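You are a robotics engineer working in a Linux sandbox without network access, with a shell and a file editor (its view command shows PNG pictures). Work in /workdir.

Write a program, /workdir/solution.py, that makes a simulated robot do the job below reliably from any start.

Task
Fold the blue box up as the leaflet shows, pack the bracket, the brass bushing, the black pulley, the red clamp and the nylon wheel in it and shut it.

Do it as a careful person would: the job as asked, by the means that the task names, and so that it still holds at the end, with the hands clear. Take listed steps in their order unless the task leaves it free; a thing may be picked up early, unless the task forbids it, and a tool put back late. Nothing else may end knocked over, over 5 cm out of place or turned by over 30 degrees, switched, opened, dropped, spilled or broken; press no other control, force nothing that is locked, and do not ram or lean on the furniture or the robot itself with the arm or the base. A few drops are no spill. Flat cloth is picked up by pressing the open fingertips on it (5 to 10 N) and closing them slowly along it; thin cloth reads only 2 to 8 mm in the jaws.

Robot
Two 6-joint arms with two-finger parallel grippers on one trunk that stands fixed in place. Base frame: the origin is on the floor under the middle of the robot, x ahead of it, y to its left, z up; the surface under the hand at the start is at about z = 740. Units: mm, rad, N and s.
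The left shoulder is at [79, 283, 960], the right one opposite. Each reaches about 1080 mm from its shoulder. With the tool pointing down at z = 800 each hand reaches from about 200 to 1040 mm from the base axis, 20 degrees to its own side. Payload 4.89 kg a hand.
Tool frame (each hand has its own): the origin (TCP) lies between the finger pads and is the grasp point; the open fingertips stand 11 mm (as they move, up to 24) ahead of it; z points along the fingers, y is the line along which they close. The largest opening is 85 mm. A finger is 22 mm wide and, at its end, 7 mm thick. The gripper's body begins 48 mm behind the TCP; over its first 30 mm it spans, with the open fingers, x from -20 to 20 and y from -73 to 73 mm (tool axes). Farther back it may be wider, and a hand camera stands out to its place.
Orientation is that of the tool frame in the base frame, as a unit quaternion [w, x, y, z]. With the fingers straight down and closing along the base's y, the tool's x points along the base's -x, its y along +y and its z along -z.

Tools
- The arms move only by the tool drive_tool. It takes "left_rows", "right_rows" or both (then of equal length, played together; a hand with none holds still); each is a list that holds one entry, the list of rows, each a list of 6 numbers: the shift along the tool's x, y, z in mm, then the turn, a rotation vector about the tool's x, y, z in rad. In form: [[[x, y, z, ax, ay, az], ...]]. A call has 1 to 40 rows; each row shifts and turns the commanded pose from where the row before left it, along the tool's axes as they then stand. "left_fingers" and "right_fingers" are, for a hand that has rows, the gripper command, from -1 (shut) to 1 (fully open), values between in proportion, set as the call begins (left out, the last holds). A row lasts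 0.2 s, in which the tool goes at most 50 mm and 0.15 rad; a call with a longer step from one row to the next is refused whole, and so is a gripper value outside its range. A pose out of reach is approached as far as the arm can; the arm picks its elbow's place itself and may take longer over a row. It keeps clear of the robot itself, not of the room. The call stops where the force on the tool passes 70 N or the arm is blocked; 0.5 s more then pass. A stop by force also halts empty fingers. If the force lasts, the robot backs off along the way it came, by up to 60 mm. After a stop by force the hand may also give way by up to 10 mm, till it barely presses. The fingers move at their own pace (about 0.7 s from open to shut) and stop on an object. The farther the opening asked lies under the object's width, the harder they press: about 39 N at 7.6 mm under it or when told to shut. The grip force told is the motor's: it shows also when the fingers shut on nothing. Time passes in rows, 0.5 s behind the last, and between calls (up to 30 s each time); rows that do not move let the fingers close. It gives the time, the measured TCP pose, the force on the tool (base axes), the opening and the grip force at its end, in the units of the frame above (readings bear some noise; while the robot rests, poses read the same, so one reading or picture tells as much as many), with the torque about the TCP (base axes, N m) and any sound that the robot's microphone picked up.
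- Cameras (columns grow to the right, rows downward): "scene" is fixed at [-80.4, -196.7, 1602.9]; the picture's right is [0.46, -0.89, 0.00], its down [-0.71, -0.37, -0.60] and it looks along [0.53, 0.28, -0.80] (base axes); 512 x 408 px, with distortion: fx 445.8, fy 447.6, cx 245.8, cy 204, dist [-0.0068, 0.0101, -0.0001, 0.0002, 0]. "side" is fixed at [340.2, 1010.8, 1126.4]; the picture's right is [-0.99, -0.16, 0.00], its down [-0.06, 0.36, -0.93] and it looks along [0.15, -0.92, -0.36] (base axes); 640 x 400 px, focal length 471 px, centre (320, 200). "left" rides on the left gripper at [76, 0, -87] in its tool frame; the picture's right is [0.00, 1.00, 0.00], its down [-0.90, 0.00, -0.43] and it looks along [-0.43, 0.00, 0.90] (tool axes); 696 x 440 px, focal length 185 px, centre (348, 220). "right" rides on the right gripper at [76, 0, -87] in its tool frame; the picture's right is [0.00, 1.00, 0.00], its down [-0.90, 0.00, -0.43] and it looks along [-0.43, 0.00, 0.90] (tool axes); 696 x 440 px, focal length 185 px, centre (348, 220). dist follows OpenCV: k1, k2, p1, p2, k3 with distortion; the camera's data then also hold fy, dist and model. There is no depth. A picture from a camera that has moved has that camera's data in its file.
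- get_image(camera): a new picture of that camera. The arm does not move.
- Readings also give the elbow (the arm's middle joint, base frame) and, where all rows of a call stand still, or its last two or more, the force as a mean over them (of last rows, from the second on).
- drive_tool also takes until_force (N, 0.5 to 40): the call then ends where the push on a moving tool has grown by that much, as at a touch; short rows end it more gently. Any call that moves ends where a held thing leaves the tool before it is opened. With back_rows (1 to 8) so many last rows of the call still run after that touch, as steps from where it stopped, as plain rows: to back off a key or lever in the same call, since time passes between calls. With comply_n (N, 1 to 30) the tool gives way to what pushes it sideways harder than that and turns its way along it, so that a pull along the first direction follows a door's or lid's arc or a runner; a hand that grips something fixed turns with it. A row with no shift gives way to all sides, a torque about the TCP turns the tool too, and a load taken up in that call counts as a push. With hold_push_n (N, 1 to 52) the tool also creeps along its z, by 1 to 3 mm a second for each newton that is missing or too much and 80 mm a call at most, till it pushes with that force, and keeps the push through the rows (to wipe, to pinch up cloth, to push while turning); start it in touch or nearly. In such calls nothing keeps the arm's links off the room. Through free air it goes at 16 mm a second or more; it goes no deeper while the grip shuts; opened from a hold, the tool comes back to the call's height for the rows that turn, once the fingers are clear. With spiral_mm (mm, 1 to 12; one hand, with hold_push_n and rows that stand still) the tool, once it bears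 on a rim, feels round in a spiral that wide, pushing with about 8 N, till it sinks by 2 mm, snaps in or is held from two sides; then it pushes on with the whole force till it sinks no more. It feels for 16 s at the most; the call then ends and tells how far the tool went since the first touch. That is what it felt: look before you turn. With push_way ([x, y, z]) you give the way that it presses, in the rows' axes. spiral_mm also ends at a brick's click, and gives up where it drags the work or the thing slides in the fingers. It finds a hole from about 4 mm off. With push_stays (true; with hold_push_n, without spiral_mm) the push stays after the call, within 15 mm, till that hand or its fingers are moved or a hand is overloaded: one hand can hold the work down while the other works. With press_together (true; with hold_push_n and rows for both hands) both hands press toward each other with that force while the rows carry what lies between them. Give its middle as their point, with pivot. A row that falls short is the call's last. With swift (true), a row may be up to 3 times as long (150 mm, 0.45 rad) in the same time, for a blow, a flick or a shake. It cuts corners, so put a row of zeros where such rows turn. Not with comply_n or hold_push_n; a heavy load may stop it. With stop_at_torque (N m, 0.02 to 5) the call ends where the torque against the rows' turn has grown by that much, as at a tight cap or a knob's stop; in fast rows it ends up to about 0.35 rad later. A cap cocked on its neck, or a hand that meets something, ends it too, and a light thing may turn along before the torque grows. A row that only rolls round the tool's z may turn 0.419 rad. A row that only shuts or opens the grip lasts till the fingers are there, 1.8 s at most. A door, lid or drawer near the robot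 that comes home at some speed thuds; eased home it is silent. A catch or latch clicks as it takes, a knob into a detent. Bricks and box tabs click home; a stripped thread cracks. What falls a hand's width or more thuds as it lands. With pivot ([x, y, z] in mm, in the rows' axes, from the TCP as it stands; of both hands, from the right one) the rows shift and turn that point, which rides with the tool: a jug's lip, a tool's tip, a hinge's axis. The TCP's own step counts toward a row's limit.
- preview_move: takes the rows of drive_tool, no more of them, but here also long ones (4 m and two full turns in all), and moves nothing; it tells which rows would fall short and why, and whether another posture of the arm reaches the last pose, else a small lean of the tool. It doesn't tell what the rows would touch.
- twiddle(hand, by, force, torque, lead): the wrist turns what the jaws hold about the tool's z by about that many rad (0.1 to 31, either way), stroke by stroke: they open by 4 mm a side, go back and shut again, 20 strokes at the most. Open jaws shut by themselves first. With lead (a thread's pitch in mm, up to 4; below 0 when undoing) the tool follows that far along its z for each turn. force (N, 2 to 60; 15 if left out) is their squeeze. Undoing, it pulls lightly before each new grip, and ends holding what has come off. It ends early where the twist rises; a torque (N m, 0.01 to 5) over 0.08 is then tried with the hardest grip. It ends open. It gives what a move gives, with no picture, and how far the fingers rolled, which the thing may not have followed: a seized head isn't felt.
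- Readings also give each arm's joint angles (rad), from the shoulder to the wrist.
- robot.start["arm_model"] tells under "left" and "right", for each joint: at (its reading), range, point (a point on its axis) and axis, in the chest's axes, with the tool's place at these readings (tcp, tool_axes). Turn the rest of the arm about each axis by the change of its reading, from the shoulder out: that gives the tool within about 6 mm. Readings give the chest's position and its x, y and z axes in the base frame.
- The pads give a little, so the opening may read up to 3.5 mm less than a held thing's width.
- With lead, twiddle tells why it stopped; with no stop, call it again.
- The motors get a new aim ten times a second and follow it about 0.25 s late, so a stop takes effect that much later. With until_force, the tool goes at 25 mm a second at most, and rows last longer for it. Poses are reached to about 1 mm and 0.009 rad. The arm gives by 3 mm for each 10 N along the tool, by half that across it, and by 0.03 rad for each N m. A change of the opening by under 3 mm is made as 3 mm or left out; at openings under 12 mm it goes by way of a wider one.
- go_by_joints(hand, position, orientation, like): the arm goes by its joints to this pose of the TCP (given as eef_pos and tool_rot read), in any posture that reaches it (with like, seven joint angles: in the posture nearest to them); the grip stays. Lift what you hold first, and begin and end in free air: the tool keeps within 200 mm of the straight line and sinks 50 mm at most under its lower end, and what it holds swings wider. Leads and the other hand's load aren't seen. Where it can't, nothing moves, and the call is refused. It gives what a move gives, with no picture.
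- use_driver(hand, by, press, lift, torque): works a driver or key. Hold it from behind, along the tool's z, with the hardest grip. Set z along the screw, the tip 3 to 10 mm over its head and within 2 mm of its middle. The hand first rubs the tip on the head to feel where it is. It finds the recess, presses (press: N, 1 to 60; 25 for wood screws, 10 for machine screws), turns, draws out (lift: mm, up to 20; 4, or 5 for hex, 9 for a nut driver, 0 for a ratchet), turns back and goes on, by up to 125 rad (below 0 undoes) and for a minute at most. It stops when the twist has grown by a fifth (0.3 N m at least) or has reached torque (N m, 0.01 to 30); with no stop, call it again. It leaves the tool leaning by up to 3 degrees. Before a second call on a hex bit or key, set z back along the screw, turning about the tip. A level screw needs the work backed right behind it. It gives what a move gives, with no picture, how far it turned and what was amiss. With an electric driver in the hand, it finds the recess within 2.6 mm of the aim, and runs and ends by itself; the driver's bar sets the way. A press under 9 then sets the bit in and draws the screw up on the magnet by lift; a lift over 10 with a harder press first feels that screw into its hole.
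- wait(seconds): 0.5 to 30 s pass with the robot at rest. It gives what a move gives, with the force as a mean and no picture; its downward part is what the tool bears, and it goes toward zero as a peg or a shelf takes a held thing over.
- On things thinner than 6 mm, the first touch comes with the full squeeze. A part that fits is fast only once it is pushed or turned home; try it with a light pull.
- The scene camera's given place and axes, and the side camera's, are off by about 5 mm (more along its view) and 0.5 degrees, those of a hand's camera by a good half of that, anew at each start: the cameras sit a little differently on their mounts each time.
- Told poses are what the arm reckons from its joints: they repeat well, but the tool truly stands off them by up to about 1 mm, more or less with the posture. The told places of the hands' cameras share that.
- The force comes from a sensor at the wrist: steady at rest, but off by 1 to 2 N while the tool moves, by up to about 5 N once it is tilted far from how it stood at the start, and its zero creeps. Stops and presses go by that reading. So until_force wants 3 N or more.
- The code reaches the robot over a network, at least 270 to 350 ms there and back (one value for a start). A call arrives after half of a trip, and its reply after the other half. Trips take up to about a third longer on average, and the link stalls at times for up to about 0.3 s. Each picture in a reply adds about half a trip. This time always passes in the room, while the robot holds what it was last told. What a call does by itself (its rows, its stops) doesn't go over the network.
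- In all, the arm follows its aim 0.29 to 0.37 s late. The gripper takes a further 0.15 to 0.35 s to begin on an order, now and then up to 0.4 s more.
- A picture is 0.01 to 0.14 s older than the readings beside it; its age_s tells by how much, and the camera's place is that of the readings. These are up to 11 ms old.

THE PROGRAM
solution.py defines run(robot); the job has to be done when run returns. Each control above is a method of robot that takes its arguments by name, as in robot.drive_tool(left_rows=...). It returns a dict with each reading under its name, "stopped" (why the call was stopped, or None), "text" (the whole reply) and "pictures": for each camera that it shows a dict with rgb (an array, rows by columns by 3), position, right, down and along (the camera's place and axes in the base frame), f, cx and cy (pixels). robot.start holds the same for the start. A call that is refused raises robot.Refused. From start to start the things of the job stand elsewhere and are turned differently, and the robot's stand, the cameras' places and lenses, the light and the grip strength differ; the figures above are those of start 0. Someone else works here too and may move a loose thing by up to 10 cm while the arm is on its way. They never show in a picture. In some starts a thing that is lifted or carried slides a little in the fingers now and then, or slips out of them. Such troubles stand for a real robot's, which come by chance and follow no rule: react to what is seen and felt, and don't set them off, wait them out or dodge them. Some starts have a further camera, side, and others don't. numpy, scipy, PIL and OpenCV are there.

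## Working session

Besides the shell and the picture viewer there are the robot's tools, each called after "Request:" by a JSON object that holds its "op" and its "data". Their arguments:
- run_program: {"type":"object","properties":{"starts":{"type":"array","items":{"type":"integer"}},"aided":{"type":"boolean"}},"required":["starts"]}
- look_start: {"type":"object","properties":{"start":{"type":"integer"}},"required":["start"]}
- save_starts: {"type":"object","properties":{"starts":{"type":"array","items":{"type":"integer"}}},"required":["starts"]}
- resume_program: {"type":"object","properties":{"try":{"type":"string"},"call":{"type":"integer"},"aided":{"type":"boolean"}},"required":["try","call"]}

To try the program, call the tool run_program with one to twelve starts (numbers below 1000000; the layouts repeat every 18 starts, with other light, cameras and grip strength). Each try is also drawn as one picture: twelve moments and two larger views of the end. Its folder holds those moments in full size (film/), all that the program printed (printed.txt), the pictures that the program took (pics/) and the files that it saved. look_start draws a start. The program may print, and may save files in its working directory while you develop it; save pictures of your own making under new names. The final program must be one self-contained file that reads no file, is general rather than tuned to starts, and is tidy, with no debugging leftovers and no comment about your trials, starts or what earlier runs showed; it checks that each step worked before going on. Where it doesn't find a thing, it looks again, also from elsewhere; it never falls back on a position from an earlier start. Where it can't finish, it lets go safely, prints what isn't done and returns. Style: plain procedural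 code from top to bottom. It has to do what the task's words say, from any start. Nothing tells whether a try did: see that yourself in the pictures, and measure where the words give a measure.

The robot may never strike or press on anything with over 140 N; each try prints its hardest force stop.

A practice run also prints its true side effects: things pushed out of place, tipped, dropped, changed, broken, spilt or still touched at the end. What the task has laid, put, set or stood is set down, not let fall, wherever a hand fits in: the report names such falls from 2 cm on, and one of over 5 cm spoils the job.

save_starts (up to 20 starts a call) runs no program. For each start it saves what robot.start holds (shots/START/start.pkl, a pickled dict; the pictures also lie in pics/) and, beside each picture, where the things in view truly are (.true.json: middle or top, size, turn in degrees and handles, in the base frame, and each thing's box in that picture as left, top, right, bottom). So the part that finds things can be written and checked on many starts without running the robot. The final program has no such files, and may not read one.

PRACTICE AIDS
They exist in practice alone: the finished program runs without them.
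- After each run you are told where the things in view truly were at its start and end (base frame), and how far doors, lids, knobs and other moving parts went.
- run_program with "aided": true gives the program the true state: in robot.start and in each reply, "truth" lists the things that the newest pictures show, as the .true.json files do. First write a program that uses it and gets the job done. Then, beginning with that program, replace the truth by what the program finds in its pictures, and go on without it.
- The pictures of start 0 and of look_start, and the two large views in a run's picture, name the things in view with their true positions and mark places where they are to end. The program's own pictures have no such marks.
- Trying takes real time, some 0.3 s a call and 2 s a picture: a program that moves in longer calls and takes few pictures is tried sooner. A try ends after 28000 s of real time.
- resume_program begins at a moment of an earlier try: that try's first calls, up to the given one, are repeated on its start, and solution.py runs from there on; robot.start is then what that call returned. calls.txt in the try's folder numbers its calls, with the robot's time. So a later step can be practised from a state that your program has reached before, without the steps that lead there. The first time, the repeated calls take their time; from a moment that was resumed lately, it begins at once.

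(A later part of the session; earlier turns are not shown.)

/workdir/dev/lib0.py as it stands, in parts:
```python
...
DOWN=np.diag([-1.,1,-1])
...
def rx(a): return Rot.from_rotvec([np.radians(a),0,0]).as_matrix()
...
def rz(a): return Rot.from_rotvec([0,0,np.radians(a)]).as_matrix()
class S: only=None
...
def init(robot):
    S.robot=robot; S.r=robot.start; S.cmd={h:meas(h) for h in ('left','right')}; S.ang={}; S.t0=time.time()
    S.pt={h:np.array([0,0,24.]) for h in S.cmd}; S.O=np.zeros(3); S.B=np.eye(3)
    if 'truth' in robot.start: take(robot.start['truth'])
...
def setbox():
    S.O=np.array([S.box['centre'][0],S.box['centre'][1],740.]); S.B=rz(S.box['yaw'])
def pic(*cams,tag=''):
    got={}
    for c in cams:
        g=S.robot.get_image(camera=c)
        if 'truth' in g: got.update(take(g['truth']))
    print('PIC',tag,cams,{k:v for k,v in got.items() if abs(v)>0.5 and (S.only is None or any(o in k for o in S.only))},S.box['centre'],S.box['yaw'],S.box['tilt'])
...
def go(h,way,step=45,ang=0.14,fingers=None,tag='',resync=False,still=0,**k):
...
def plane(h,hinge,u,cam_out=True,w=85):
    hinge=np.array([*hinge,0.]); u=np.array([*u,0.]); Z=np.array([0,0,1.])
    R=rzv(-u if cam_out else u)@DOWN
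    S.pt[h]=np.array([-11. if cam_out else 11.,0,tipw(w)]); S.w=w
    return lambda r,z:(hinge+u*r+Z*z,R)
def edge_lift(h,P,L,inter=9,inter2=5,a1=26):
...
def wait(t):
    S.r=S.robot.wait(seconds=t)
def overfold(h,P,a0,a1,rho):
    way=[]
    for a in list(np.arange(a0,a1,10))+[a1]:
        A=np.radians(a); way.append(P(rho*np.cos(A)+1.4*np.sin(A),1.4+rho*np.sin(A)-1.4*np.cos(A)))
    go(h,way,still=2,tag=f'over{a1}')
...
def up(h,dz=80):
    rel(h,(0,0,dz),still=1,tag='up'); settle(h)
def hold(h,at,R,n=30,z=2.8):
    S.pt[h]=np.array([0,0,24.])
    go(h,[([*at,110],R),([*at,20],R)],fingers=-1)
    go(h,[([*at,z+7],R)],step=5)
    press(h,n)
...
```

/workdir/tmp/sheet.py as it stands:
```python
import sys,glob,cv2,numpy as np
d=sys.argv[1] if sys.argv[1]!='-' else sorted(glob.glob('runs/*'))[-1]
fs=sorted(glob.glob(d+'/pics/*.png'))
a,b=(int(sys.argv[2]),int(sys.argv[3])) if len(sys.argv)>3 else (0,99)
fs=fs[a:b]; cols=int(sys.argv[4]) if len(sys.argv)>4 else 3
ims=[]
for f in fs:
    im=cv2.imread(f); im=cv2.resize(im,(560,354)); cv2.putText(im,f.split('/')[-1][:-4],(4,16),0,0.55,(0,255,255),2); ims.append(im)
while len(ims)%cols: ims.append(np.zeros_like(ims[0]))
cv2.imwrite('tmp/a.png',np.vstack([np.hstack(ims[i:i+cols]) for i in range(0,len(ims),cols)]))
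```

```bash
cd /workdir && cat $(ls -d runs/* | tail -1)/printed.txt | cut -c1-260
```

```text
PIC  ('left',) {'wall top': 80.4, 'inner wall': 98.7, 'front wall': 89.5, 'left side': 90.3, 'right side': 88.7, 'left back ear': 93.9, 'right back ear': 91.5} [440.0, 171.0, 741.0] 1.0 0
{'name': 'blue box', 'centre': [440.0, 171.0, 741.0], 'size': [183.0, 173.0, 3.0], 'yaw': 1.0, 'tilt': 0, 'foot_top_z': [740.0, 743.0]}
 218.2            right tip [ -0.7 -82.5  60.9] err [-0.7  0.6  0.9] rot [-0.   0.2 -0.1] F [ 0.5 -0.5  0.3] w 0.0  
 220.3 press      right tip [ -0.8 -82.5  52.7] F [-0.9 -1.7  8. ] None {'heard': 'click, click'}
['heard: click, click']
PIC  ('right',) {'wall top': 80.8, 'inner wall': 98.2, 'front wall': 89.7} [440.0, 171.0, 741.0] 1.0 0
 223.0 press      right tip [ -0.7 -81.8  51.6] F [-3.  -0.5 16.1] None {}
[]
PIC  ('right',) {'wall top': 85.8, 'inner wall': 93.4, 'front wall': 90.2} [440.0, 172.0, 741.0] 1.0 0
 225.6 press      right tip [ -0.6 -81.5  51.1] F [-5.2 -2.6 27.7] None {}
gripper_force: 33.5
right_joint angles: [0.717, 0.569, 0.0, 1.73, 2.3, 1.571, -0.873]
right_elbow: [227.9, -263.8, 1318.0]
right joints allow a turn about the tool's z of: [3.84, -2.094]
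chest position: [-0.5, -0.1, 960.1]
chest axes: [[1.0, 0.0, 0.0005], [0.0, 1.0, 0.0001], [-0.0005, -0.0001, 1.0]]
PIC  ('right',) {'wall top': 89.5, 'inner wall': 89.6, 'front wall': 90.5} [441.0, 172.0, 741.0] 1.0 0
 227.5 up         right tip [ -0.6 -82.8  78.8] err [ -0.   -1.3 -12.3] rot [ 0.1 -0.1 -0.1] F [ 0.1 -0.4  0.1] w 0.0  
 230.8            right tip [ -0.1 -82.6 100.5] err [-0.2  0.5  0.5] rot [ 0.2 -0.2 -0. ] F [-0.  -0.6 -0.3] w 34.0  
PIC  ('right',) {'wall top': 89.6, 'inner wall': 89.6, 'front wall': 89.4} [441.0, 172.0, 741.0] 1.0 0
 232.7            right tip [ -0.  -83.5  22.1] err [-0.1 -0.3  0.1] rot [ 0.3 -0.1 -0. ] F [0. 0. 0.] w 34.0  
 235.1            right tip [ -0.2 -83.3  21.9] err [-0.3 -0.2 -0.1] rot [ 0.2 -0.2 -0. ] F [0.2 0.1 0.4] w 9.6  
PIC  ('right',) {'wall top': 89.7, 'inner wall': 90.9, 'front wall': 89.7, 'left front ear': 89.6} [441.0, 172.0, 742.0] 1.0 0
 238.5            right tip [  35.  -202.7   23.1] err [-0.1  0.4  1.1] rot [ 0.2 -0.2 -0. ] F [0.  0.1 0. ] w 9.6  
 241.0            right tip [  35.  -202.6   23. ] err [-0.1  0.5  1. ] rot [ 0.2 -0.2 -0. ] F [0.2 0.4 0.2] w 34.4  
 242.5            right tip [  34.9 -202.6  122.4] err [-0.2  0.5  0.4] rot [ 0.1 -0.2 -0. ] F [ 0.2 -0.3  0.1] w 34.4  
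PIC  ('right',) {'wall top': 88.8, 'inner wall': 90.4, 'front wall': 89.4} [478.0, 53.0, 741.0] 1.0 0
 246.8            right tip [ 20.  230.   19.6] err [ 0.1  0.1 -0.4] rot [-0.2  0.3 -0. ] F [-1.4 -0.3 -0.9] w 0.0  
 248.3            right tip [ 19.9 229.9   9.4] err [-0.1 -0.  -0.4] rot [-0.1  0.2  0. ] F [-1.1 -1.  -0.9] w 0.0  
 250.5 press      right tip [ 20.  230.2   7.7] F [-10.   -8.5  39.5] None {}
 253.9            left  tip [-134.3  233.    91.2] err [-0.4 -0.1  1.2] rot [-0.2 -0.1 -0.1] F [ 0.5  0.9 -0.4] w 60.4  
 255.4            left  tip [-134.8  233.7    3.1] err [-0.8  0.7  1.1] rot [-0.1 -0.1 -0.1] F [ 0.5  0.7 -0.1] w 60.4  
 257.8 touch      left  tip [-135.4  233.2   -0.3] F [-2.7  1.2  5.9] None []
 260.4 lift1      left  tip [-122.   233.8   17.2] err [-5.9  0.8 -0.5] rot [-0.1  0.8 -0. ] F [-12.8   1.7  -0.9] w 60.4  
 263.9 lift2      left  tip [-107.4  233.3   31.2] err [-3.6  0.3  1.7] rot [-0.1  0.3 -0. ] F [-8.9  1.5  4.8] w 60.8  
PIC  ('left',) {'left lid wing': 58.4, 'right back ear': 91.4, 'left back ear': 93.7, 'right side': 89.2} [480.0, 54.0, 742.0] 1.0 0
 267.4 over150    left  tip [-61.8 233.3  20.8] err [-0.6  0.3  2.6] rot [ 0.  -0.3 -0.1] F [-0.3 -1.3  4. ] w 60.8  
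PIC  ('left',) {'left lid wing': 144.1, 'right back ear': 91.4, 'left back ear': 93.7, 'right side': 89.2} [480.0, 54.0, 742.0] 1.0 0
 270.8            left  tip [-109.   233.   120.9] err [-1.6 -0.1  0.9] rot [-0.1 -0.1 -0.1] F [ 0.6  0.5 -0.4] w 60.4  
PIC  ('left',) {'left lid wing': 76.8, 'right back ear': 91.4, 'left back ear': 93.7, 'right side': 89.2} [480.0, 54.0, 742.0] 1.0 0
 272.7 up         right tip [ 18.2 228.8  16. ] err [  0.3  -0.2 -21.6] rot [-0.  -0.1 -0.2] F [-1.  -1.2 -1.6] w 0.0  
 274.7            right tip [-35.4 230.6  19.4] err [-0.4  0.6 -0.6] rot [-0.1 -0.  -0.1] F [-0.7 -1.2 -0.7] w 0.0  
 276.2            right tip [-35.5 230.    9.9] err [-0.5 -0.   0.1] rot [-0.1 -0.  -0.1] F [-1.1 -1.1 -0.8] w 0.0  
 278.4 press      right tip [-35.4 230.3   7.7] F [-9.4 -8.4 40.6] None {}
 279.9            left  tip [-78.6 233.5 115.1] err [-212.3    0.4   24.9] rot [-0.1  0.7  0.1] F [-3.4  2.6  4.1] w 60.4 stopped in row 3 (left hand): the force on the tool passed its limit at 70 N (the readings 
 281.2            left  tip [-60.3 232.3 109.5] err [-194.3   -0.6  107.5] rot [1.1 0.1 1.5] F [-0.2 -0.3 -0.3] w 60.4 stopped in row 3 (left hand): the force on the tool passed its limit at 70 N (the readings 
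 283.5 touch      left  tip [-60.3 232.5 104.9] F [-1.1  1.7  2.2] None []
 284.9 lift1      left  tip [-28.2 227.8 105.6] err [-143.3   -5.5  -17.7] rot [2.6 2.1 5.9] F [-1.1 -0.9  0.5] w 63.2 stopped in row 3 (left hand): the force on the tool passed its limit at 104 N (the reading 
 286.3 lift2      left  tip [  4.4 223.8 105.9] err [-97.9 -10.1  75.5] rot [2.8 4.4 8.8] F [-2.  -0.1  0.6] w 66.4 stopped in row 3 (left hand): the force on the tool passed its limit at 105 N (the reading 
PIC  ('left',) {'left lid wing': 76.7, 'left back ear': 93.6, 'right back ear': 91.2, 'left side': 90.2, 'right side': 89.2} [494.0, 50.0, 742.0] 1.0 0
 288.2 over150    left  tip [  3.5 225.1  89.1] err [-56.2  -8.6  69.9] rot [3.6 5.2 9.4] F [-1.3  3.   1.6] w 66.4 stopped in row 3 (left hand): the force on the tool passed its limit at 70 N (the readings 
PIC  ('left',) {'left lid wing': 76.7, 'right back ear': 91.2, 'left back ear': 93.6, 'right side': 89.2} [497.0, 49.0, 741.0] 1.0 0
 290.3            left  tip [ 27.3 220.7  68.1] err [-79.1 -12.8 -52.7] rot [ 6.6  3.9 12.8] F [-1.7  3.4  2.6] w 84.4 stopped in row 5 (left hand): the force on the tool passed its limit at 70 N (the readings 
PIC  ('left',) {'left lid wing': 76.7, 'right back ear': 91.5, 'left back ear': 93.6, 'right side': 89.4} [506.0, 46.0, 741.0] 2.0 0
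 294.1            left  tip [ 27.2 352.7  77.6] err [ 30.4   5.5 -13.8] rot [ 4.4 -6.2 12. ] F [ 0.2  0.3 -0.5] w 85.2  
 295.5            left  tip [ 24.7 344.6   0.7] err [27.5 -2.6 -2.5] rot [ 2.1 -5.8 12.1] F [ 7.9 -0.7 26. ] w 86.8  
 296.9 touch      left  tip [ 23.5 344.8   2. ] F [0.1 0.4 2.7] stopped in row 3 (left hand): the held thing left the tool; the commanded pose is now the measured one []
 299.4 lift1      left  tip [ 21.2 329.2  24.6] err [24.1  0.4  2.2] rot [ 2.4 -5.9 12.1] F [ 0.4 -0.1 -1. ] w 85.2  
 303.0 lift2      left  tip [ 19.3 317.2  36.5] err [22.1  1.7  3.3] rot [ 2.4 -5.9 12.1] F [ 0.7  0.5 -0.6] w 85.2  
PIC  ('left',) {'left lid wing': 76.7, 'right back ear': 91.4, 'left back ear': 93.6, 'right side': 89.4} [504.0, 43.0, 741.0] 1.0 0
 306.9 over165    left  tip [  6.6 265.9  21.9] err [ 9.4 -0.8  9.4] rot [ 2.4 -5.9 12.1] F [ 0.6  0.5 -0.5] w 85.2  
PIC  ('left',) {'left lid wing': 76.7, 'right back ear': 91.4, 'left back ear': 93.6, 'right side': 89.4} [504.0, 43.0, 741.0] 1.0 0
 315.9            left  tip [ 22.3 326.9 125.1] err [25.1  8.6  3.9] rot [ 2.4 -5.7 12. ] F [ 0.8  0.1 -1. ] w 85.2  
PIC  ('left',) {'left lid wing': 76.7, 'right back ear': 91.4, 'left back ear': 93.6, 'right side': 89.4} [504.0, 43.0, 741.0] 1.0 0
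```

```bash
cd /workdir && grep -n "27[0-4]\.[0-9]" runs/023_start1/calls.txt | cut -c1-160
cat > dev/e18.py <<'EOF'
def run(robot):
    init(robot); pic('left'); setbox(); print(S.box)
    S.only=('back','lid','side')
    RH=rx(30)@rz(90)@DOWN; LH=rx(-30)@rz(-90)@DOWN
    up('right',120)
    go('right',[([100,60,160],RH)])
    hold('left',(-30,230),LH,40)
    P=plane('right',(87.5,233),(1,0),cam_out=False,w=60)
    edge_lift('right',P,41.5)
    pic('right'); setbox()
    overfold('right',P,80,158,31); pic('right'); wait(3)
    go('right',[P(-10,30),P(20,30),P(20,120)],step=20); pic('right')
    S.pt['right']=np.array([0,0,24.])
    go('right',[([100,60,160],RH)])
    up('left',120)
    go('left',[([0,370,140],rz(-90)@DOWN)])
    hold('right',(0,190),RH,40)
    P=plane('left',(0,299),(0,1))
    edge_lift('left',P,44)
    pic('left'); setbox()
    overfold('left',P,80,168,33); pic('left'); wait(8)
    go('left',[P(-10,32),P(20,32),P(20,120)],step=20); pic('left')
    up('right',130)
    hold('right',(0,-10),RH,30)
    pic('left'); setbox()
    h='left'; S.pt[h]=np.array([0,0,0.])
    def Q(a,d=0):
        A=np.radians(a); e=np.array([0,np.cos(A),np.sin(A)]); n=np.array([0,-np.sin(A),np.cos(A)])
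        return (np.array([0,86.5,1.4])+e*209.5+n*(36+d), rx(a)@DOWN)
    go(h,[Q(0,70)],fingers=-0.1)
    go(h,[Q(0)])
    go(h,[Q(0)],fingers=-1,still=3); pic(h)
    go(h,[Q(a) for a in range(5,51,5)],still=1); pic(h,'scene')
    go(h,[Q(a) for a in (45,40,35,30,27)],still=1); pic(h)
    go(h,[Q(27)],fingers=-0.1,still=3)
    go(h,[Q(27,60)]); pic(h,'scene')
EOF
cat dev/lib0.py dev/e18.py > solution.py
```

```text
129:129 270.8 s drive_tool
130:130 271.2 s get_image
131:131 272.7 s drive_tool
132:132 274.7 s drive_tool
```

Request:
{"op": "resume_program", "data": {"try": "023_start1", "call": 131, "aided": true}}

```text
start 1: the program ran to its end; ended at 380 s after 52 calls; force stops 0; side effects: parts box is still touched; picture: runs/024_start1/film.png
truly, at the start (base frame, mm): blue box middle [433.0, 171.0, 741.0], turned 1.0 degrees; bracket middle [318.0, -206.0, 749.0], turned 0.0 degrees; blue box inside top [433.0, 172.0, 743.0], turned 1.0 degrees; brass bushing middle [360.0, -72.0, 750.0], turned 18.0 degrees; black pulley middle [378.0, -138.0, 749.0], turned 129.0 degrees; red clamp middle [445.0, -87.0, 749.0], turned -112.0 degrees; nylon wheel middle [485.0, -194.0, 750.0], turned 177.0 degrees; box leaflet middle [723.0, 253.0, 873.0], turned -78.0 degrees; blue box right side middle [549.0, 173.0, 741.0], turned to 0.0 degrees (shut 90.0, open 0.0); blue box right front ear middle [551.0, 60.0, 741.0], turned to -0.0 degrees (shut 90.0, open 0.0); blue box front wall middle [435.0, 59.0, 741.0], turned to -0.0 degrees (shut 90.0, open 0.0); blue box right back ear middle [547.0, 283.0, 741.0], turned to 0.0 degrees (shut 90.0, open 0.0); blue box wall top middle [435.0, 32.0, 741.0], turned to -0.0 degrees (shut 90.0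, open 0.0); blue box inner wall middle [436.0, 4.0, 741.0], turned to 0.0 degrees (shut 90.0, open 0.0); green work shirt middle [535.0, -544.0, 781.0], its own corners (two of the hem, then the upper outer ends) [[399.0, -500.0, 742.0], [535.0, -526.0, 741.0], [449.0, -620.0, 743.0], [465.0, -465.0, 741.0]], the middle of its top edge [674.0, -553.0, 749.0], 13% lying open; blue box back wall middle [431.0, 282.0, 741.0], turned to -0.0 degrees (shut 90.0, open 0.0)
truly, at the end (base frame, mm): blue box middle [482.0, 54.0, 741.0], turned 1.0 degrees; bracket middle [318.0, -206.0, 749.0], turned 0.0 degrees; blue box inside top [482.0, 56.0, 743.0], turned 1.0 degrees; brass bushing middle [360.0, -72.0, 750.0], turned 18.0 degrees; black pulley middle [378.0, -138.0, 749.0], turned 129.0 degrees; red clamp middle [445.0, -87.0, 749.0], turned -112.0 degrees; nylon wheel middle [485.0, -194.0, 750.0], turned 177.0 degrees; blue box inner wall middle [483.0, -25.0, 767.0], turned to 90.4 degrees (shut 90.0, open 0.0); blue box front wall middle [483.0, -33.0, 766.0], turned to 89.4 degrees (shut 90.0, open 0.0); blue box wall top middle [483.0, -29.0, 791.0], turned to 88.8 degrees (shut 90.0, open 0.0); blue box left side middle [390.0, 53.0, 766.0], turned to 90.2 degrees (shut 90.0, open 0.0); blue box right side middle [573.0, 56.0, 766.0], turned to 89.1 degrees (shut 90.0, open 0.0); blue box left back ear middle [416.0, 135.0, 766.0], turned to 93.7 degrees (shut 90.0, open 0.0); blue box right back ear middle [545.0, 138.0, 766.0], turned to 91.3 degrees (shut 90.0, open 0.0); blue box lid flap middle [477.0, 345.0, 803.0], turned to 88.7 degrees (shut 90.0, open 0.0); blue box back wall middle [480.0, 165.0, 745.0], turned to 7.8 degrees (shut 90.0, open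 0.0)
truly, parts that move: blue box right side turns from 90 (shut) to 0 (open) degrees: 0 at the start, 0 to 89.2 on the way, 89.1 at the end; blue box right front ear turns from 90 (shut) to 0 (open) degrees: -0 at the start, -0 to 89.6 on the way, 89.6 at the end; blue box front wall turns from 90 (shut) to 0 (open) degrees: -0 at the start, -0 to 90.5 on the way, 89.4 at the end; blue box right back ear turns from 90 (shut) to 0 (open) degrees: 0 at the start, 0 to 91.5 on the way, 91.3 at the end; blue box wall top turns from 90 (shut) to 0 (open) degrees: -0 at the start, -0 to 89.7 on the way, 88.8 at the end; blue box inner wall turns from 90 (shut) to 0 (open) degrees: 0 at the start, 0 to 98.7 on the way, 90.4 at the end; blue box back wall turns from 90 (shut) to 0 (open) degrees: -0 at the start, -0.2 to 7.8 on the way, 7.8 at the end; blue box left side turns from 90 (shut) to 0 (open) degrees: 90.3 at the start, 90.2 to 90.3 on the way, 90.2 at the end
[-0.   0.2  0.1] F [1.9 1.8 2.2] w 85.2  
PIC  ('left',) {'lid flap': 166.3, 'right lid wing': 85.1, 'left lid wing': 76.8, 'right back ear': 91.3, 'left back ear': 93.7, 'left side': 90.2, 'right side': 89.1} [480.0, 54.0, 742.0] 1.0 0
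 351.5            left  tip [ -0.3 319.5 120.2] err [-0.2  0.5  0.2] rot [-0.   0.2  0.1] F [ 0.5  0.4 -0.7] w 85.2  
PIC  ('left',) {'right lid wing': 85.1, 'left lid wing': 76.8, 'right back ear': 91.3, 'lid flap': 99.6, 'left back ear': 93.7, 'left side': 90.2, 'right side': 89.1} [480.0, 54.0, 742.0] 1.0 0
 353.8 up         right tip [ -0.  191.  117.4] err [ -0.3   0.9 -20. ] rot [0.1 0.3 0. ] F [-1.1 -0.7 -1.6] w 0.0  
 356.1            right tip [ -1.1 -10.8  21. ] err [-1.1 -0.7  1.1] rot [-0.1  0.3  0. ] F [-0.9 -1.  -1. ] w 0.0  
 357.7            right tip [ -1.  -10.7  10.4] err [-1.1 -0.6  0.7] rot [0.1 0.3 0. ] F [-1.1 -0.9 -0.9] w 0.0  
 359.9 press      right tip [ -1.1 -10.5   7.8] F [-8.3 -3.4 31.1] None {}
PIC  ('left',) {'left side': 90.2, 'right side': 89.1, 'lid flap': 99.6, 'left back ear': 93.7, 'right back ear': 91.3} [481.0, 54.0, 741.0] 1.0 0
 363.8            left  tip [ -0.2 295.9 106.3] err [-0.2 -0.1 -1.1] rot [-0.2 -0.   0.2] F [0.7 0.5 0.1] w 38.0  
 365.2            left  tip [ -0.3 296.6  36.7] err [-0.3  0.6 -0.7] rot [-0.3  0.1  0.3] F [ 0.2  0.4 -0.3] w 38.0  
 367.8            left  tip [  0.  298.   36.9] err [ 0.   2.  -0.5] rot [-0.9 -0.   0.2] F [-0.1  7.1 -0.3] w 2.8  
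PIC  ('left',) {'lid flap': 91.1, 'left side': 90.2, 'right side': 89.1, 'right lid wing': 85.1} [481.0, 54.0, 741.0] 1.0 0
 371.4            left  tip [ -0.4 194.6 184.3] err [-0.4  1.1 -0.7] rot [-0.3  0.3 -0. ] F [-3.5  5.4 -0.2] w 2.8  
PIC  ('left', 'scene') {'lid flap': 85.8, 'lid': 20.7, 'left side': 90.2, 'right side': 89.1, 'right lid wing': 85.1} [481.0, 54.0, 741.0] 1.0 0
 374.5            left  tip [  0.4 258.3 127.9] err [ 0.4  1.5 -0.7] rot [-0.5 -0.4  0.1] F [-2.   5.5  1.1] w 2.8  
PIC  ('left',) {'lid flap': 87.7, 'lid': 14.1, 'left side': 90.2, 'right side': 89.1, 'right lid wing': 85.1} [481.0, 54.0, 741.0] 1.0 0
 377.8            left  tip [  0.  258.2 127.6] err [ 0.   1.4 -1. ] rot [-0.7 -0.4  0.1] F [-1.7  1.1 -0.1] w 38.0  
 379.2            left  tip [ -0.9 230.  181.6] err [-0.9  0.4 -0.4] rot [-0.3 -0.2  0.2] F [-1.9  1.9 -0.5] w 38.0  
PIC  ('left', 'scene') {'left side': 90.2, 'right side': 89.1, 'left back ear': 93.7, 'right back ear': 91.3, 'lid flap': 88.7} [482.0, 54.0, 741.0] 1.0 0
```

```bash
cd /workdir && cat $(ls -d runs/* | tail -1)/printed.txt | cut -c1-260
```

```text
PIC  ('left',) {'left lid wing': 76.8, 'right back ear': 91.4, 'left back ear': 93.7, 'right side': 89.2} [480.0, 54.0, 742.0] 1.0 0
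{'name': 'blue box', 'centre': [480.0, 54.0, 742.0], 'size': [183.0, 173.0, 3.0], 'yaw': 1.0, 'tilt': 0, 'foot_top_z': [740.0, 743.0]}
 275.0 up         right tip [ 17.6 229.7 135.8] err [-0.5  0.9 -0.3] rot [0. 0. 0.] F [-0.9 -1.3 -1.8] w 0.0  
 276.9            right tip [ 99.3  60.7 160.5] err [-0.7  0.8  0.5] rot [-0.   0.2 -0.2] F [-1.2 -1.1 -1.7] w 0.0  
 280.9            left  tip [-30.3 230.   19.9] err [-0.4 -0.1 -0.1] rot [-0.1  0.3  0.3] F [ 2.1 -0.5 -1.2] w 0.0  
 282.4            left  tip [-30.2 230.2   9.9] err [-0.2  0.2  0.1] rot [-0.   0.2  0.2] F [ 2.4 -0.3 -0.5] w 0.0  
 284.6 press      left  tip [-30.1 230.2   7.3] F [-4.  -3.4 38.8] None {}
 288.8            right tip [134.7 233.4  90.5] err [0.6 0.5 0.5] rot [ 0.3 -0.2 -0. ] F [ 0.2 -0.3  0.4] w 60.4  
 290.2            right tip [134.2 232.9   1.7] err [ 0.2  0.  -0.3] rot [ 0.3 -0.1 -0.1] F [-0.9 -0.1  1. ] w 60.4  
 292.5 touch      right tip [134.8 233.   -0. ] F [ 0.6 -0.2  5.1] None []
 295.1 lift1      right tip [123.2 232.4  19.7] err [ 7.  -0.6  1.9] rot [ 0.1 -1.1  0.1] F [16.9  2.3  2.2] w 60.4  
 298.6 lift2      right tip [107.3 232.6  30.2] err [ 3.6 -0.3  0.8] rot [ 0.2 -0.5  0.1] F [6.2 1.  1.1] w 60.4  
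PIC  ('right',) {'right lid wing': 62.1, 'left lid wing': 76.8, 'right back ear': 91.3, 'left back ear': 93.7, 'right side': 89.2} [480.0, 54.0, 742.0] 1.0 0
 302.3 over158    right tip [ 61.9 233.1  19.6] err [3.  0.1 5.1] rot [-0.2  1.  -0.1] F [ 6.9 -0.6  9.8] w 60.8  
PIC  ('right',) {'right lid wing': 146.5, 'left lid wing': 76.8, 'right back ear': 91.3, 'left back ear': 93.7, 'right side': 89.2} [480.0, 54.0, 742.0] 1.0 0
 309.4            right tip [107.7 233.7 118.8] err [ 0.2  0.9 -1.2] rot [ 0.3 -0.1 -0. ] F [ 0.1 -0.5  0. ] w 60.4  
PIC  ('right',) {'left lid wing': 76.8, 'right lid wing': 85.2, 'left back ear': 93.7, 'right back ear': 91.3, 'left side': 90.2} [480.0, 54.0, 742.0] 1.0 0
 313.4            right tip [ 99.7  60.7 160.4] err [-0.3  0.8  0.4] rot [0.1 0.2 0. ] F [-0.9 -1.3 -1.1] w 60.4  
 315.1 up         left  tip [-30.3 229.6 115.4] err [ -0.1  -0.9 -11.8] rot [-0.1  0.3  0.3] F [ 2.3 -0.  -1.4] w 0.0  
 316.9            left  tip [  0.7 369.5 140.6] err [ 0.7 -0.4  0.6] rot [-0.1 -0.2  0. ] F [ 0.2 -0.4 -0.2] w 0.0  
 319.9            right tip [  0.9 190.8  18.6] err [ 0.9  0.9 -1.3] rot [-0.   0.3  0.2] F [-1.3 -0.9 -1. ] w 0.0  
 321.4            right tip [  0.2 190.1   9.2] err [ 0.2  0.2 -0.5] rot [-0.   0.3  0.2] F [-1.2 -1.1 -0.8] w 0.0  
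 323.6 press      right tip [  0.3 190.4   7.6] F [-9.3 -8.  39.8] None {}
 325.6            left  tip [  0.1 347.9  90. ] err [ 0.2 -0.1  0. ] rot [0.1 0.2 0.1] F [0.5 0.2 0.1] w 85.2  
 327.0            left  tip [  0.2 348.1   3. ] err [0.3 0.1 1. ] rot [0.2 0.2 0.1] F [ 0.6  0.3 -0.4] w 85.2  
 329.3 touch      left  tip [ -0.3 348.3  -0.4] F [-0.4 -0.6  4.2] None []
 331.9 lift1      left  tip [ -0.4 334.3  20.3] err [-0.4  4.6  1.6] rot [0.2 0.8 0.2] F [-2.9 15.4  2.8] w 85.2  
 335.4 lift2      left  tip [ -0.1 317.6  32.5] err [-0.1  1.3  0.6] rot [0.1 0.4 0. ] F [1.7 4.3 0.3] w 85.2  
PIC  ('left',) {'lid flap': 64.5, 'right lid wing': 85.1, 'left lid wing': 76.8, 'right back ear': 91.3, 'left back ear': 93.7, 'left side': 90.2, 'right side': 89.1} [480.0, 54.0, 742.0] 1.0 0
 339.3 over168    left  tip [  0.2 267.   10.2] err [ 0.3 -0.1  0.6] rot [-0.   0.2  0.1] F [1.9 1.8 2.2] w 85.2  
PIC  ('left',) {'lid flap': 166.3, 'right lid wing': 85.1, 'left lid wing': 76.8, 'right back ear': 91.3, 'left back ear': 93.7, 'left side': 90.2, 'right side': 89.1} [480.0, 54.0, 742.0] 1.0 0
 351.5            left  tip [ -0.3 319.5 120.2] err [-0.2  0.5  0.2] rot [-0.   0.2  0.1] F [ 0.5  0.4 -0.7] w 85.2  
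PIC  ('left',) {'right lid wing': 85.1, 'left lid wing': 76.8, 'right back ear': 91.3, 'lid flap': 99.6, 'left back ear': 93.7, 'left side': 90.2, 'right side': 89.1} [480.0, 54.0, 742.0] 1.0 0
 353.8 up         right tip [ -0.  191.  117.4] err [ -0.3   0.9 -20. ] rot [0.1 0.3 0. ] F [-1.1 -0.7 -1.6] w 0.0  
 356.1            right tip [ -1.1 -10.8  21. ] err [-1.1 -0.7  1.1] rot [-0.1  0.3  0. ] F [-0.9 -1.  -1. ] w 0.0  
 357.7            right tip [ -1.  -10.7  10.4] err [-1.1 -0.6  0.7] rot [0.1 0.3 0. ] F [-1.1 -0.9 -0.9] w 0.0  
 359.9 press      right tip [ -1.1 -10.5   7.8] F [-8.3 -3.4 31.1] None {}
PIC  ('left',) {'left side': 90.2, 'right side': 89.1, 'lid flap': 99.6, 'left back ear': 93.7, 'right back ear': 91.3} [481.0, 54.0, 741.0] 1.0 0
 363.8            left  tip [ -0.2 295.9 106.3] err [-0.2 -0.1 -1.1] rot [-0.2 -0.   0.2] F [0.7 0.5 0.1] w 38.0  
 365.2            left  tip [ -0.3 296.6  36.7] err [-0.3  0.6 -0.7] rot [-0.3  0.1  0.3] F [ 0.2  0.4 -0.3] w 38.0  
 367.8            left  tip [  0.  298.   36.9] err [ 0.   2.  -0.5] rot [-0.9 -0.   0.2] F [-0.1  7.1 -0.3] w 2.8  
PIC  ('left',) {'lid flap': 91.1, 'left side': 90.2, 'right side': 89.1, 'right lid wing': 85.1} [481.0, 54.0, 741.0] 1.0 0
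 371.4            left  tip [ -0.4 194.6 184.3] err [-0.4  1.1 -0.7] rot [-0.3  0.3 -0. ] F [-3.5  5.4 -0.2] w 2.8  
PIC  ('left', 'scene') {'lid flap': 85.8, 'lid': 20.7, 'left side': 90.2, 'right side': 89.1, 'right lid wing': 85.1} [481.0, 54.0, 741.0] 1.0 0
 374.5            left  tip [  0.4 258.3 127.9] err [ 0.4  1.5 -0.7] rot [-0.5 -0.4  0.1] F [-2.   5.5  1.1] w 2.8  
PIC  ('left',) {'lid flap': 87.7, 'lid': 14.1, 'left side': 90.2, 'right side': 89.1, 'right lid wing': 85.1} [481.0, 54.0, 741.0] 1.0 0
 377.8            left  tip [  0.  258.2 127.6] err [ 0.   1.4 -1. ] rot [-0.7 -0.4  0.1] F [-1.7  1.1 -0.1] w 38.0  
 379.2            left  tip [ -0.9 230.  181.6] err [-0.9  0.4 -0.4] rot [-0.3 -0.2  0.2] F [-1.9  1.9 -0.5] w 38.0  
PIC  ('left', 'scene') {'left side': 90.2, 'right side': 89.1, 'left back ear': 93.7, 'right back ear': 91.3, 'lid flap': 88.7} [482.0, 54.0, 741.0] 1.0 0
```

```bash
cd /workdir && ls runs/024_start1/pics | grep png | tr '\n' ' '; python tmp/sheet.py - 7 16 3; cat runs/024_start1/calls.txt | tail -16
```

```text
168_left.png 181_right.png 183_right.png 186_right.png 200_left.png 202_left.png 206_left.png 211_left.png 215_left.png 218_left.png 219_scene.png 221_left.png 224_left.png 225_scene.png 168 357.7 s drive_tool
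169 359.9 s drive_tool
170 360.3 s get_image
171 363.8 s drive_tool
172 365.2 s drive_tool
173 367.8 s drive_tool
174 368.1 s get_image
175 371.4 s drive_tool
176 371.7 s get_image
177 372.2 s get_image
178 374.5 s drive_tool
179 374.9 s get_image
180 377.8 s drive_tool
181 379.2 s drive_tool
182 379.5 s get_image
183 379.9 s get_image
```

View /workdir/tmp/a.png

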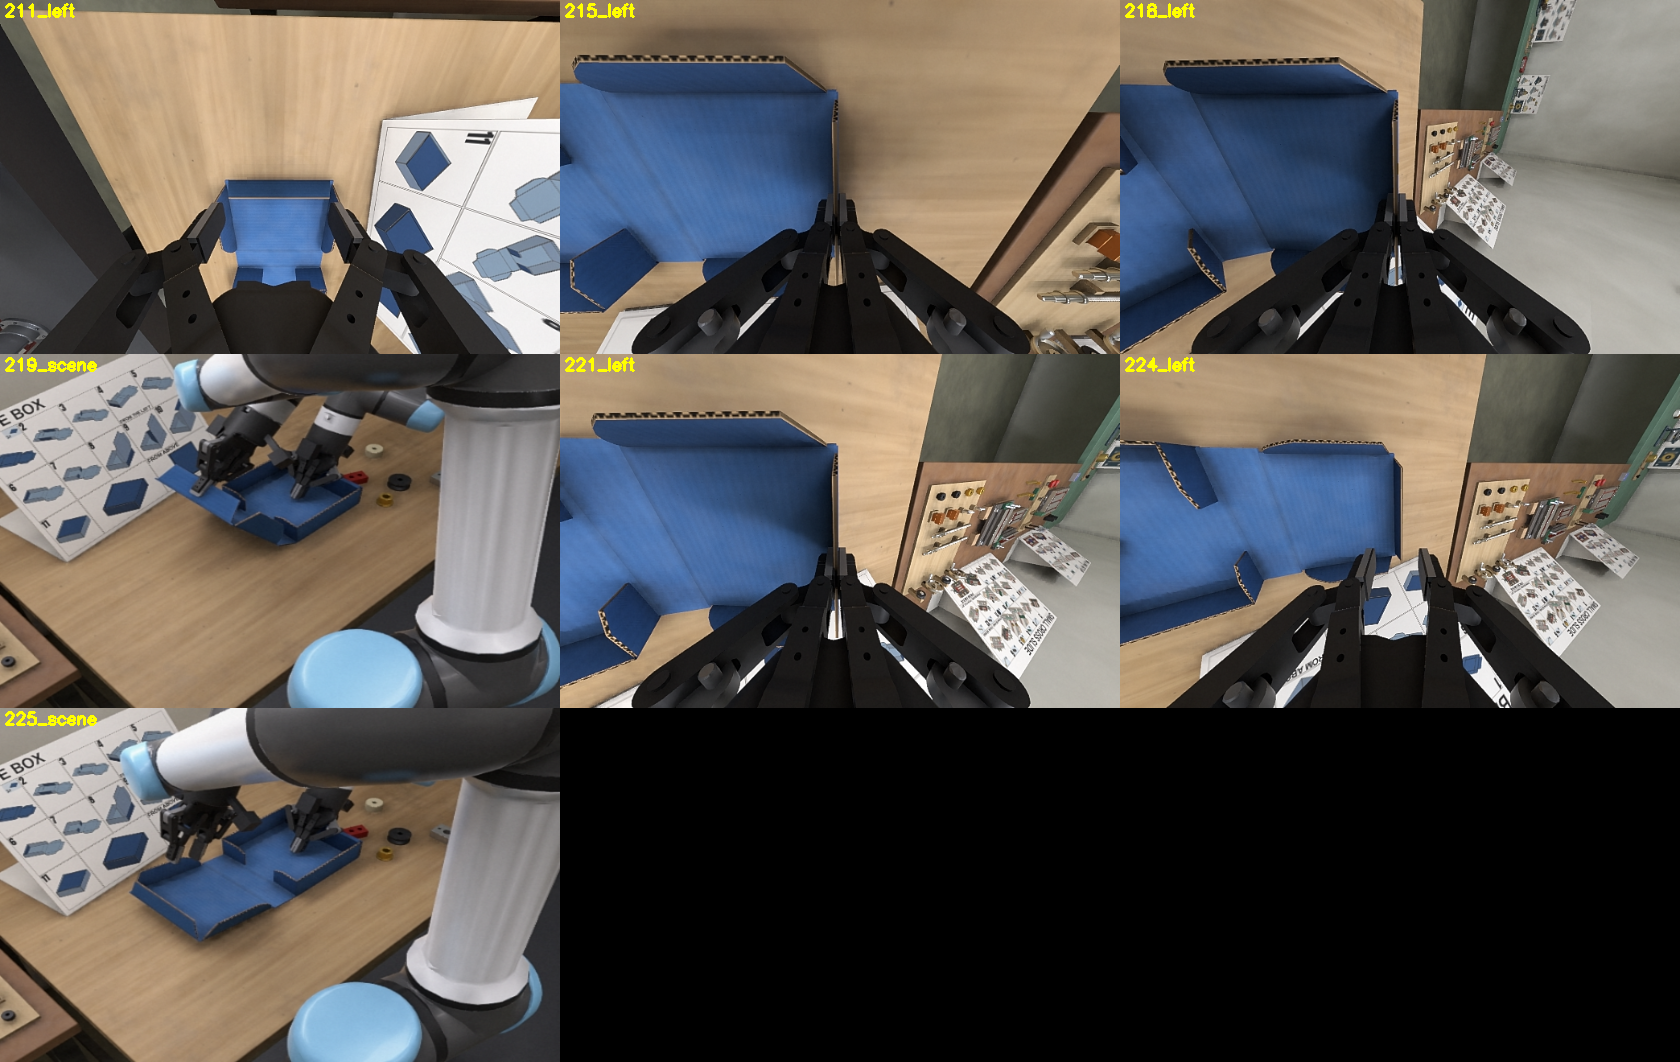

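```bash
cd /workdir && cat > dev/e19.py <<'EOF'
def run(robot):
    init(robot); pic('left'); setbox(); print(S.box)
    S.only=('back','lid','side')
    h='left'; S.pt[h]=np.array([0,0,0.])
    def Q(a,d=0):
        R=rx(a)@rx(-50)@rz(90)@DOWN
        return (np.array([-89,86.5,1.4])+rx(a)@np.array([0,118,30.6])-d*R[:,2], R)
    go(h,[([-89,290,150],Q(0)[1]),Q(0,60)],fingers=-0.2); pic(h)
    go(h,[Q(0)])
    go(h,[Q(0)],fingers=-1,still=3); pic(h)
    go(h,[Q(a) for a in range(5,51,5)],still=1); pic(h,'scene')
    go(h,[Q(a) for a in range(55,91,5)],still=1); pic(h,'scene'); wait(5)
    go(h,[Q(a) for a in range(85,54,-5)],still=1); pic(h)
    go(h,[Q(55)],fingers=-0.3,still=3); pic(h)
    go(h,[Q(55,60)]); pic(h,'scene')
    up('right',100)
    RH=rx(35)@rz(90)@DOWN
    hold('right',(0,-92),RH,15,z=52+4)
    pic(h,'scene'); setbox()
    R=rz(-90)@DOWN
    S.pt[h]=np.array([11.,0,24])
    go(h,[([-40,200,330],rz(0)@DOWN),([0,290,280],R)],fingers=-1); pic(h)
    def A(a): return ([0,86.5+214*np.cos(np.radians(a)),214*np.sin(np.radians(a))-25],R)
    def B(f,s=138):
        f=np.radians(f); return ([0,86.5-s*np.sin(f)+1.4*np.cos(f),50.9+s*np.cos(f)+1.4*np.sin(f)],R)
    go(h,[A(35)]+[A(a) for a in range(40,91,10)],still=1); pic(h,'right')
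    go(h,[B(f) for f in range(0,61,10)],still=1); pic(h,'right')
    for f in (68,73,77,81,85,88):
        go(h,[B(f)],step=5,still=1,until_force=15); pic(h,'right')
        if S.r['stopped']: break
EOF
cat dev/lib0.py dev/e19.py > solution.py
```

```text
(no output)
```

Request:
{"op": "resume_program", "data": {"try": "024_start1", "call": 169, "aided": true}}

```text
start 1: the program ran to its end; ended at 433 s after 52 calls; force stops 0; side effects: none; picture: runs/025_start1/film.png
truly, at the start (base frame, mm): blue box middle [433.0, 171.0, 741.0], turned 1.0 degrees; bracket middle [318.0, -206.0, 749.0], turned 0.0 degrees; blue box inside top [433.0, 172.0, 743.0], turned 1.0 degrees; brass bushing middle [360.0, -72.0, 750.0], turned 18.0 degrees; black pulley middle [378.0, -138.0, 749.0], turned 129.0 degrees; red clamp middle [445.0, -87.0, 749.0], turned -112.0 degrees; nylon wheel middle [485.0, -194.0, 750.0], turned 177.0 degrees; box leaflet middle [723.0, 253.0, 873.0], turned -78.0 degrees; blue box right side middle [549.0, 173.0, 741.0], turned to 0.0 degrees (shut 90.0, open 0.0); blue box right front ear middle [551.0, 60.0, 741.0], turned to -0.0 degrees (shut 90.0, open 0.0); blue box front wall middle [435.0, 59.0, 741.0], turned to -0.0 degrees (shut 90.0, open 0.0); blue box right back ear middle [547.0, 283.0, 741.0], turned to 0.0 degrees (shut 90.0, open 0.0); blue box wall top middle [435.0, 32.0, 741.0], turned to -0.0 degrees (shut 90.0, open 0.0); blue box inner wall middle [436.0, 4.0, 741.0], turned to 0.0 degrees (shut 90.0, open 0.0); green work shirt middle [535.0, -544.0, 781.0], its own corners (two of the hem, then the upper outer ends) [[399.0, -500.0, 742.0], [535.0, -526.0, 741.0], [449.0, -620.0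, 743.0], [465.0, -465.0, 741.0]], the middle of its top edge [674.0, -553.0, 749.0], 13% lying open; blue box back wall middle [431.0, 282.0, 741.0], turned to -0.0 degrees (shut 90.0, open 0.0)
truly, at the end (base frame, mm): blue box middle [482.0, 60.0, 741.0], turned 1.0 degrees; bracket middle [318.0, -206.0, 749.0], turned 0.0 degrees; blue box inside top [482.0, 61.0, 743.0], turned 1.0 degrees; brass bushing middle [360.0, -72.0, 750.0], turned 18.0 degrees; black pulley middle [378.0, -138.0, 749.0], turned 129.0 degrees; red clamp middle [445.0, -87.0, 749.0], turned -112.0 degrees; nylon wheel middle [485.0, -194.0, 750.0], turned 177.0 degrees; blue box front wall middle [483.0, -27.0, 766.0], turned to 89.4 degrees (shut 90.0, open 0.0); blue box wall top middle [483.0, -24.0, 791.0], turned to 88.6 degrees (shut 90.0, open 0.0); blue box inner wall middle [483.0, -20.0, 767.0], turned to 90.6 degrees (shut 90.0, open 0.0); blue box left side middle [390.0, 57.0, 766.0], turned to 90.1 degrees (shut 90.0, open 0.0); blue box right side middle [573.0, 62.0, 766.0], turned to 89.3 degrees (shut 90.0, open 0.0); blue box left back ear middle [416.0, 140.0, 766.0], turned to 93.4 degrees (shut 90.0, open 0.0); blue box right back ear middle [544.0, 144.0, 766.0], turned to 91.0 degrees (shut 90.0, open 0.0); blue box back wall middle [479.0, 168.0, 754.0], turned to 29.5 degrees (shut 90.0, open 0.0); blue box lid middle [477.0, 261.0, 804.0], turned to -1.8 degrees (shut 90.0, open 0.0)
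truly, parts that move: blue box right side turns from 90 (shut) to 0 (open) degrees: 0 at the start, 0 to 89.3 on the way, 89.3 at the end; blue box right front ear turns from 90 (shut) to 0 (open) degrees: -0 at the start, -0 to 89.6 on the way, 89.6 at the end; blue box front wall turns from 90 (shut) to 0 (open) degrees: -0 at the start, -0 to 89.4 on the way, 89.4 at the end; blue box right back ear turns from 90 (shut) to 0 (open) degrees: 0 at the start, 0 to 91.4 on the way, 91 at the end; blue box wall top turns from 90 (shut) to 0 (open) degrees: -0 at the start, -0 to 88.8 on the way, 88.6 at the end; blue box inner wall turns from 90 (shut) to 0 (open) degrees: 0 at the start, 0 to 90.6 on the way, 90.6 at the end; blue box back wall turns from 90 (shut) to 0 (open) degrees: -0 at the start, -0.2 to 89.2 on the way, 29.5 at the end; blue box lid turns from 90 (shut) to 0 (open) degrees: 0 at the start, -1.8 to 1.3 on the way, -1.8 at the end
rr [-0.   0.1 -0.9] rot [ 0.  -0.3  0. ] F [0.3 0.1 0.1] w 0.0  
PIC  ('left',) {'left side': 90.1, 'right side': 89.3, 'lid flap': 99.6, 'left back ear': 93.5, 'right back ear': 91.1, 'back wall': 37.6} [481.0, 74.0, 741.0] 1.0 0
 412.5            left  tip [ -0.8  86.5 188. ] err [-0.9 -0.1 -1. ] rot [-0.2  0.2 -0.1] F [ 0.8  0.8 -0.4] w 0.0  
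PIC  ('left', 'right') {'left side': 90.1, 'right side': 89.3, 'lid': -1.8, 'right lid wing': 85.1, 'left lid wing': 76.8, 'lid flap': 99.9} [482.0, 59.0, 741.0] 1.0 0
 416.1            left  tip [ -1.1 -31.7 120. ] err [-1.1  0.5 -1.1] rot [-0.2  0.2 -0.1] F [0.1 1.  0. ] w 0.0  
PIC  ('left', 'right') {'left side': 90.1, 'right side': 89.3, 'left back ear': 93.4, 'right back ear': 91.0, 'back wall': 29.5, 'lid': -1.8} [482.0, 60.0, 741.0] 1.0 0
 419.2            left  tip [ -1.  -40.6 102.5] err [-1.   0.2 -1.4] rot [-0.2  0.2 -0.1] F [0.6 1.  0.6] w 0.0  
PIC  ('left', 'right') {'left side': 90.1, 'right side': 89.3, 'left back ear': 93.4, 'right back ear': 91.0, 'back wall': 29.5, 'lid': -1.8} [482.0, 60.0, 741.0] 1.0 0
 421.9            left  tip [ -1.3 -45.   91.1] err [-1.4 -0.  -1.5] rot [-0.2  0.2 -0.1] F [0.3 1.1 0.5] w 0.0  
PIC  ('left', 'right') {'left side': 90.1, 'right side': 89.3, 'left back ear': 93.4, 'right back ear': 91.0, 'back wall': 29.5, 'lid': -1.8} [482.0, 60.0, 741.0] 1.0 0
 424.5            left  tip [ -0.7 -47.4  82.1] err [-0.7  0.2 -1.2] rot [-0.2  0.2 -0.1] F [0.3 0.7 0.1] w 0.0  
PIC  ('left', 'right') {'left side': 90.1, 'right side': 89.3, 'left back ear': 93.4, 'right back ear': 91.0, 'back wall': 29.5, 'lid': -1.8} [482.0, 60.0, 741.0] 1.0 0
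 427.0            left  tip [ -1.1 -50.   72.6] err [-1.2 -0.5 -1.3] rot [-0.2  0.2 -0.1] F [0.8 0.6 0.5] w 0.0  
PIC  ('left', 'right') {'left side': 90.1, 'right side': 89.3, 'left back ear': 93.4, 'right back ear': 91.0, 'back wall': 29.5, 'lid': -1.8} [482.0, 60.0, 741.0] 1.0 0
 429.5            left  tip [ -0.5 -50.6  63.2] err [-0.6  0.2 -1.1] rot [-0.2  0.2 -0.1] F [ 0.   0.6 -0.2] w 0.0  
PIC  ('left', 'right') {'left side': 90.1, 'right side': 89.3, 'left back ear': 93.4, 'right back ear': 91.0, 'back wall': 29.5, 'lid': -1.8} [482.0, 60.0, 741.0] 1.0 0
 432.1            left  tip [ -1.3 -51.1  55.9] err [-1.4  0.2 -1.2] rot [-0.2  0.2 -0.1] F [0.3 0.3 0.6] w 0.0  
PIC  ('left', 'right') {'left side': 90.1, 'right side': 89.3, 'left back ear': 93.4, 'right back ear': 91.0, 'back wall': 29.5, 'lid': -1.8} [482.0, 60.0, 741.0] 1.0 0
```

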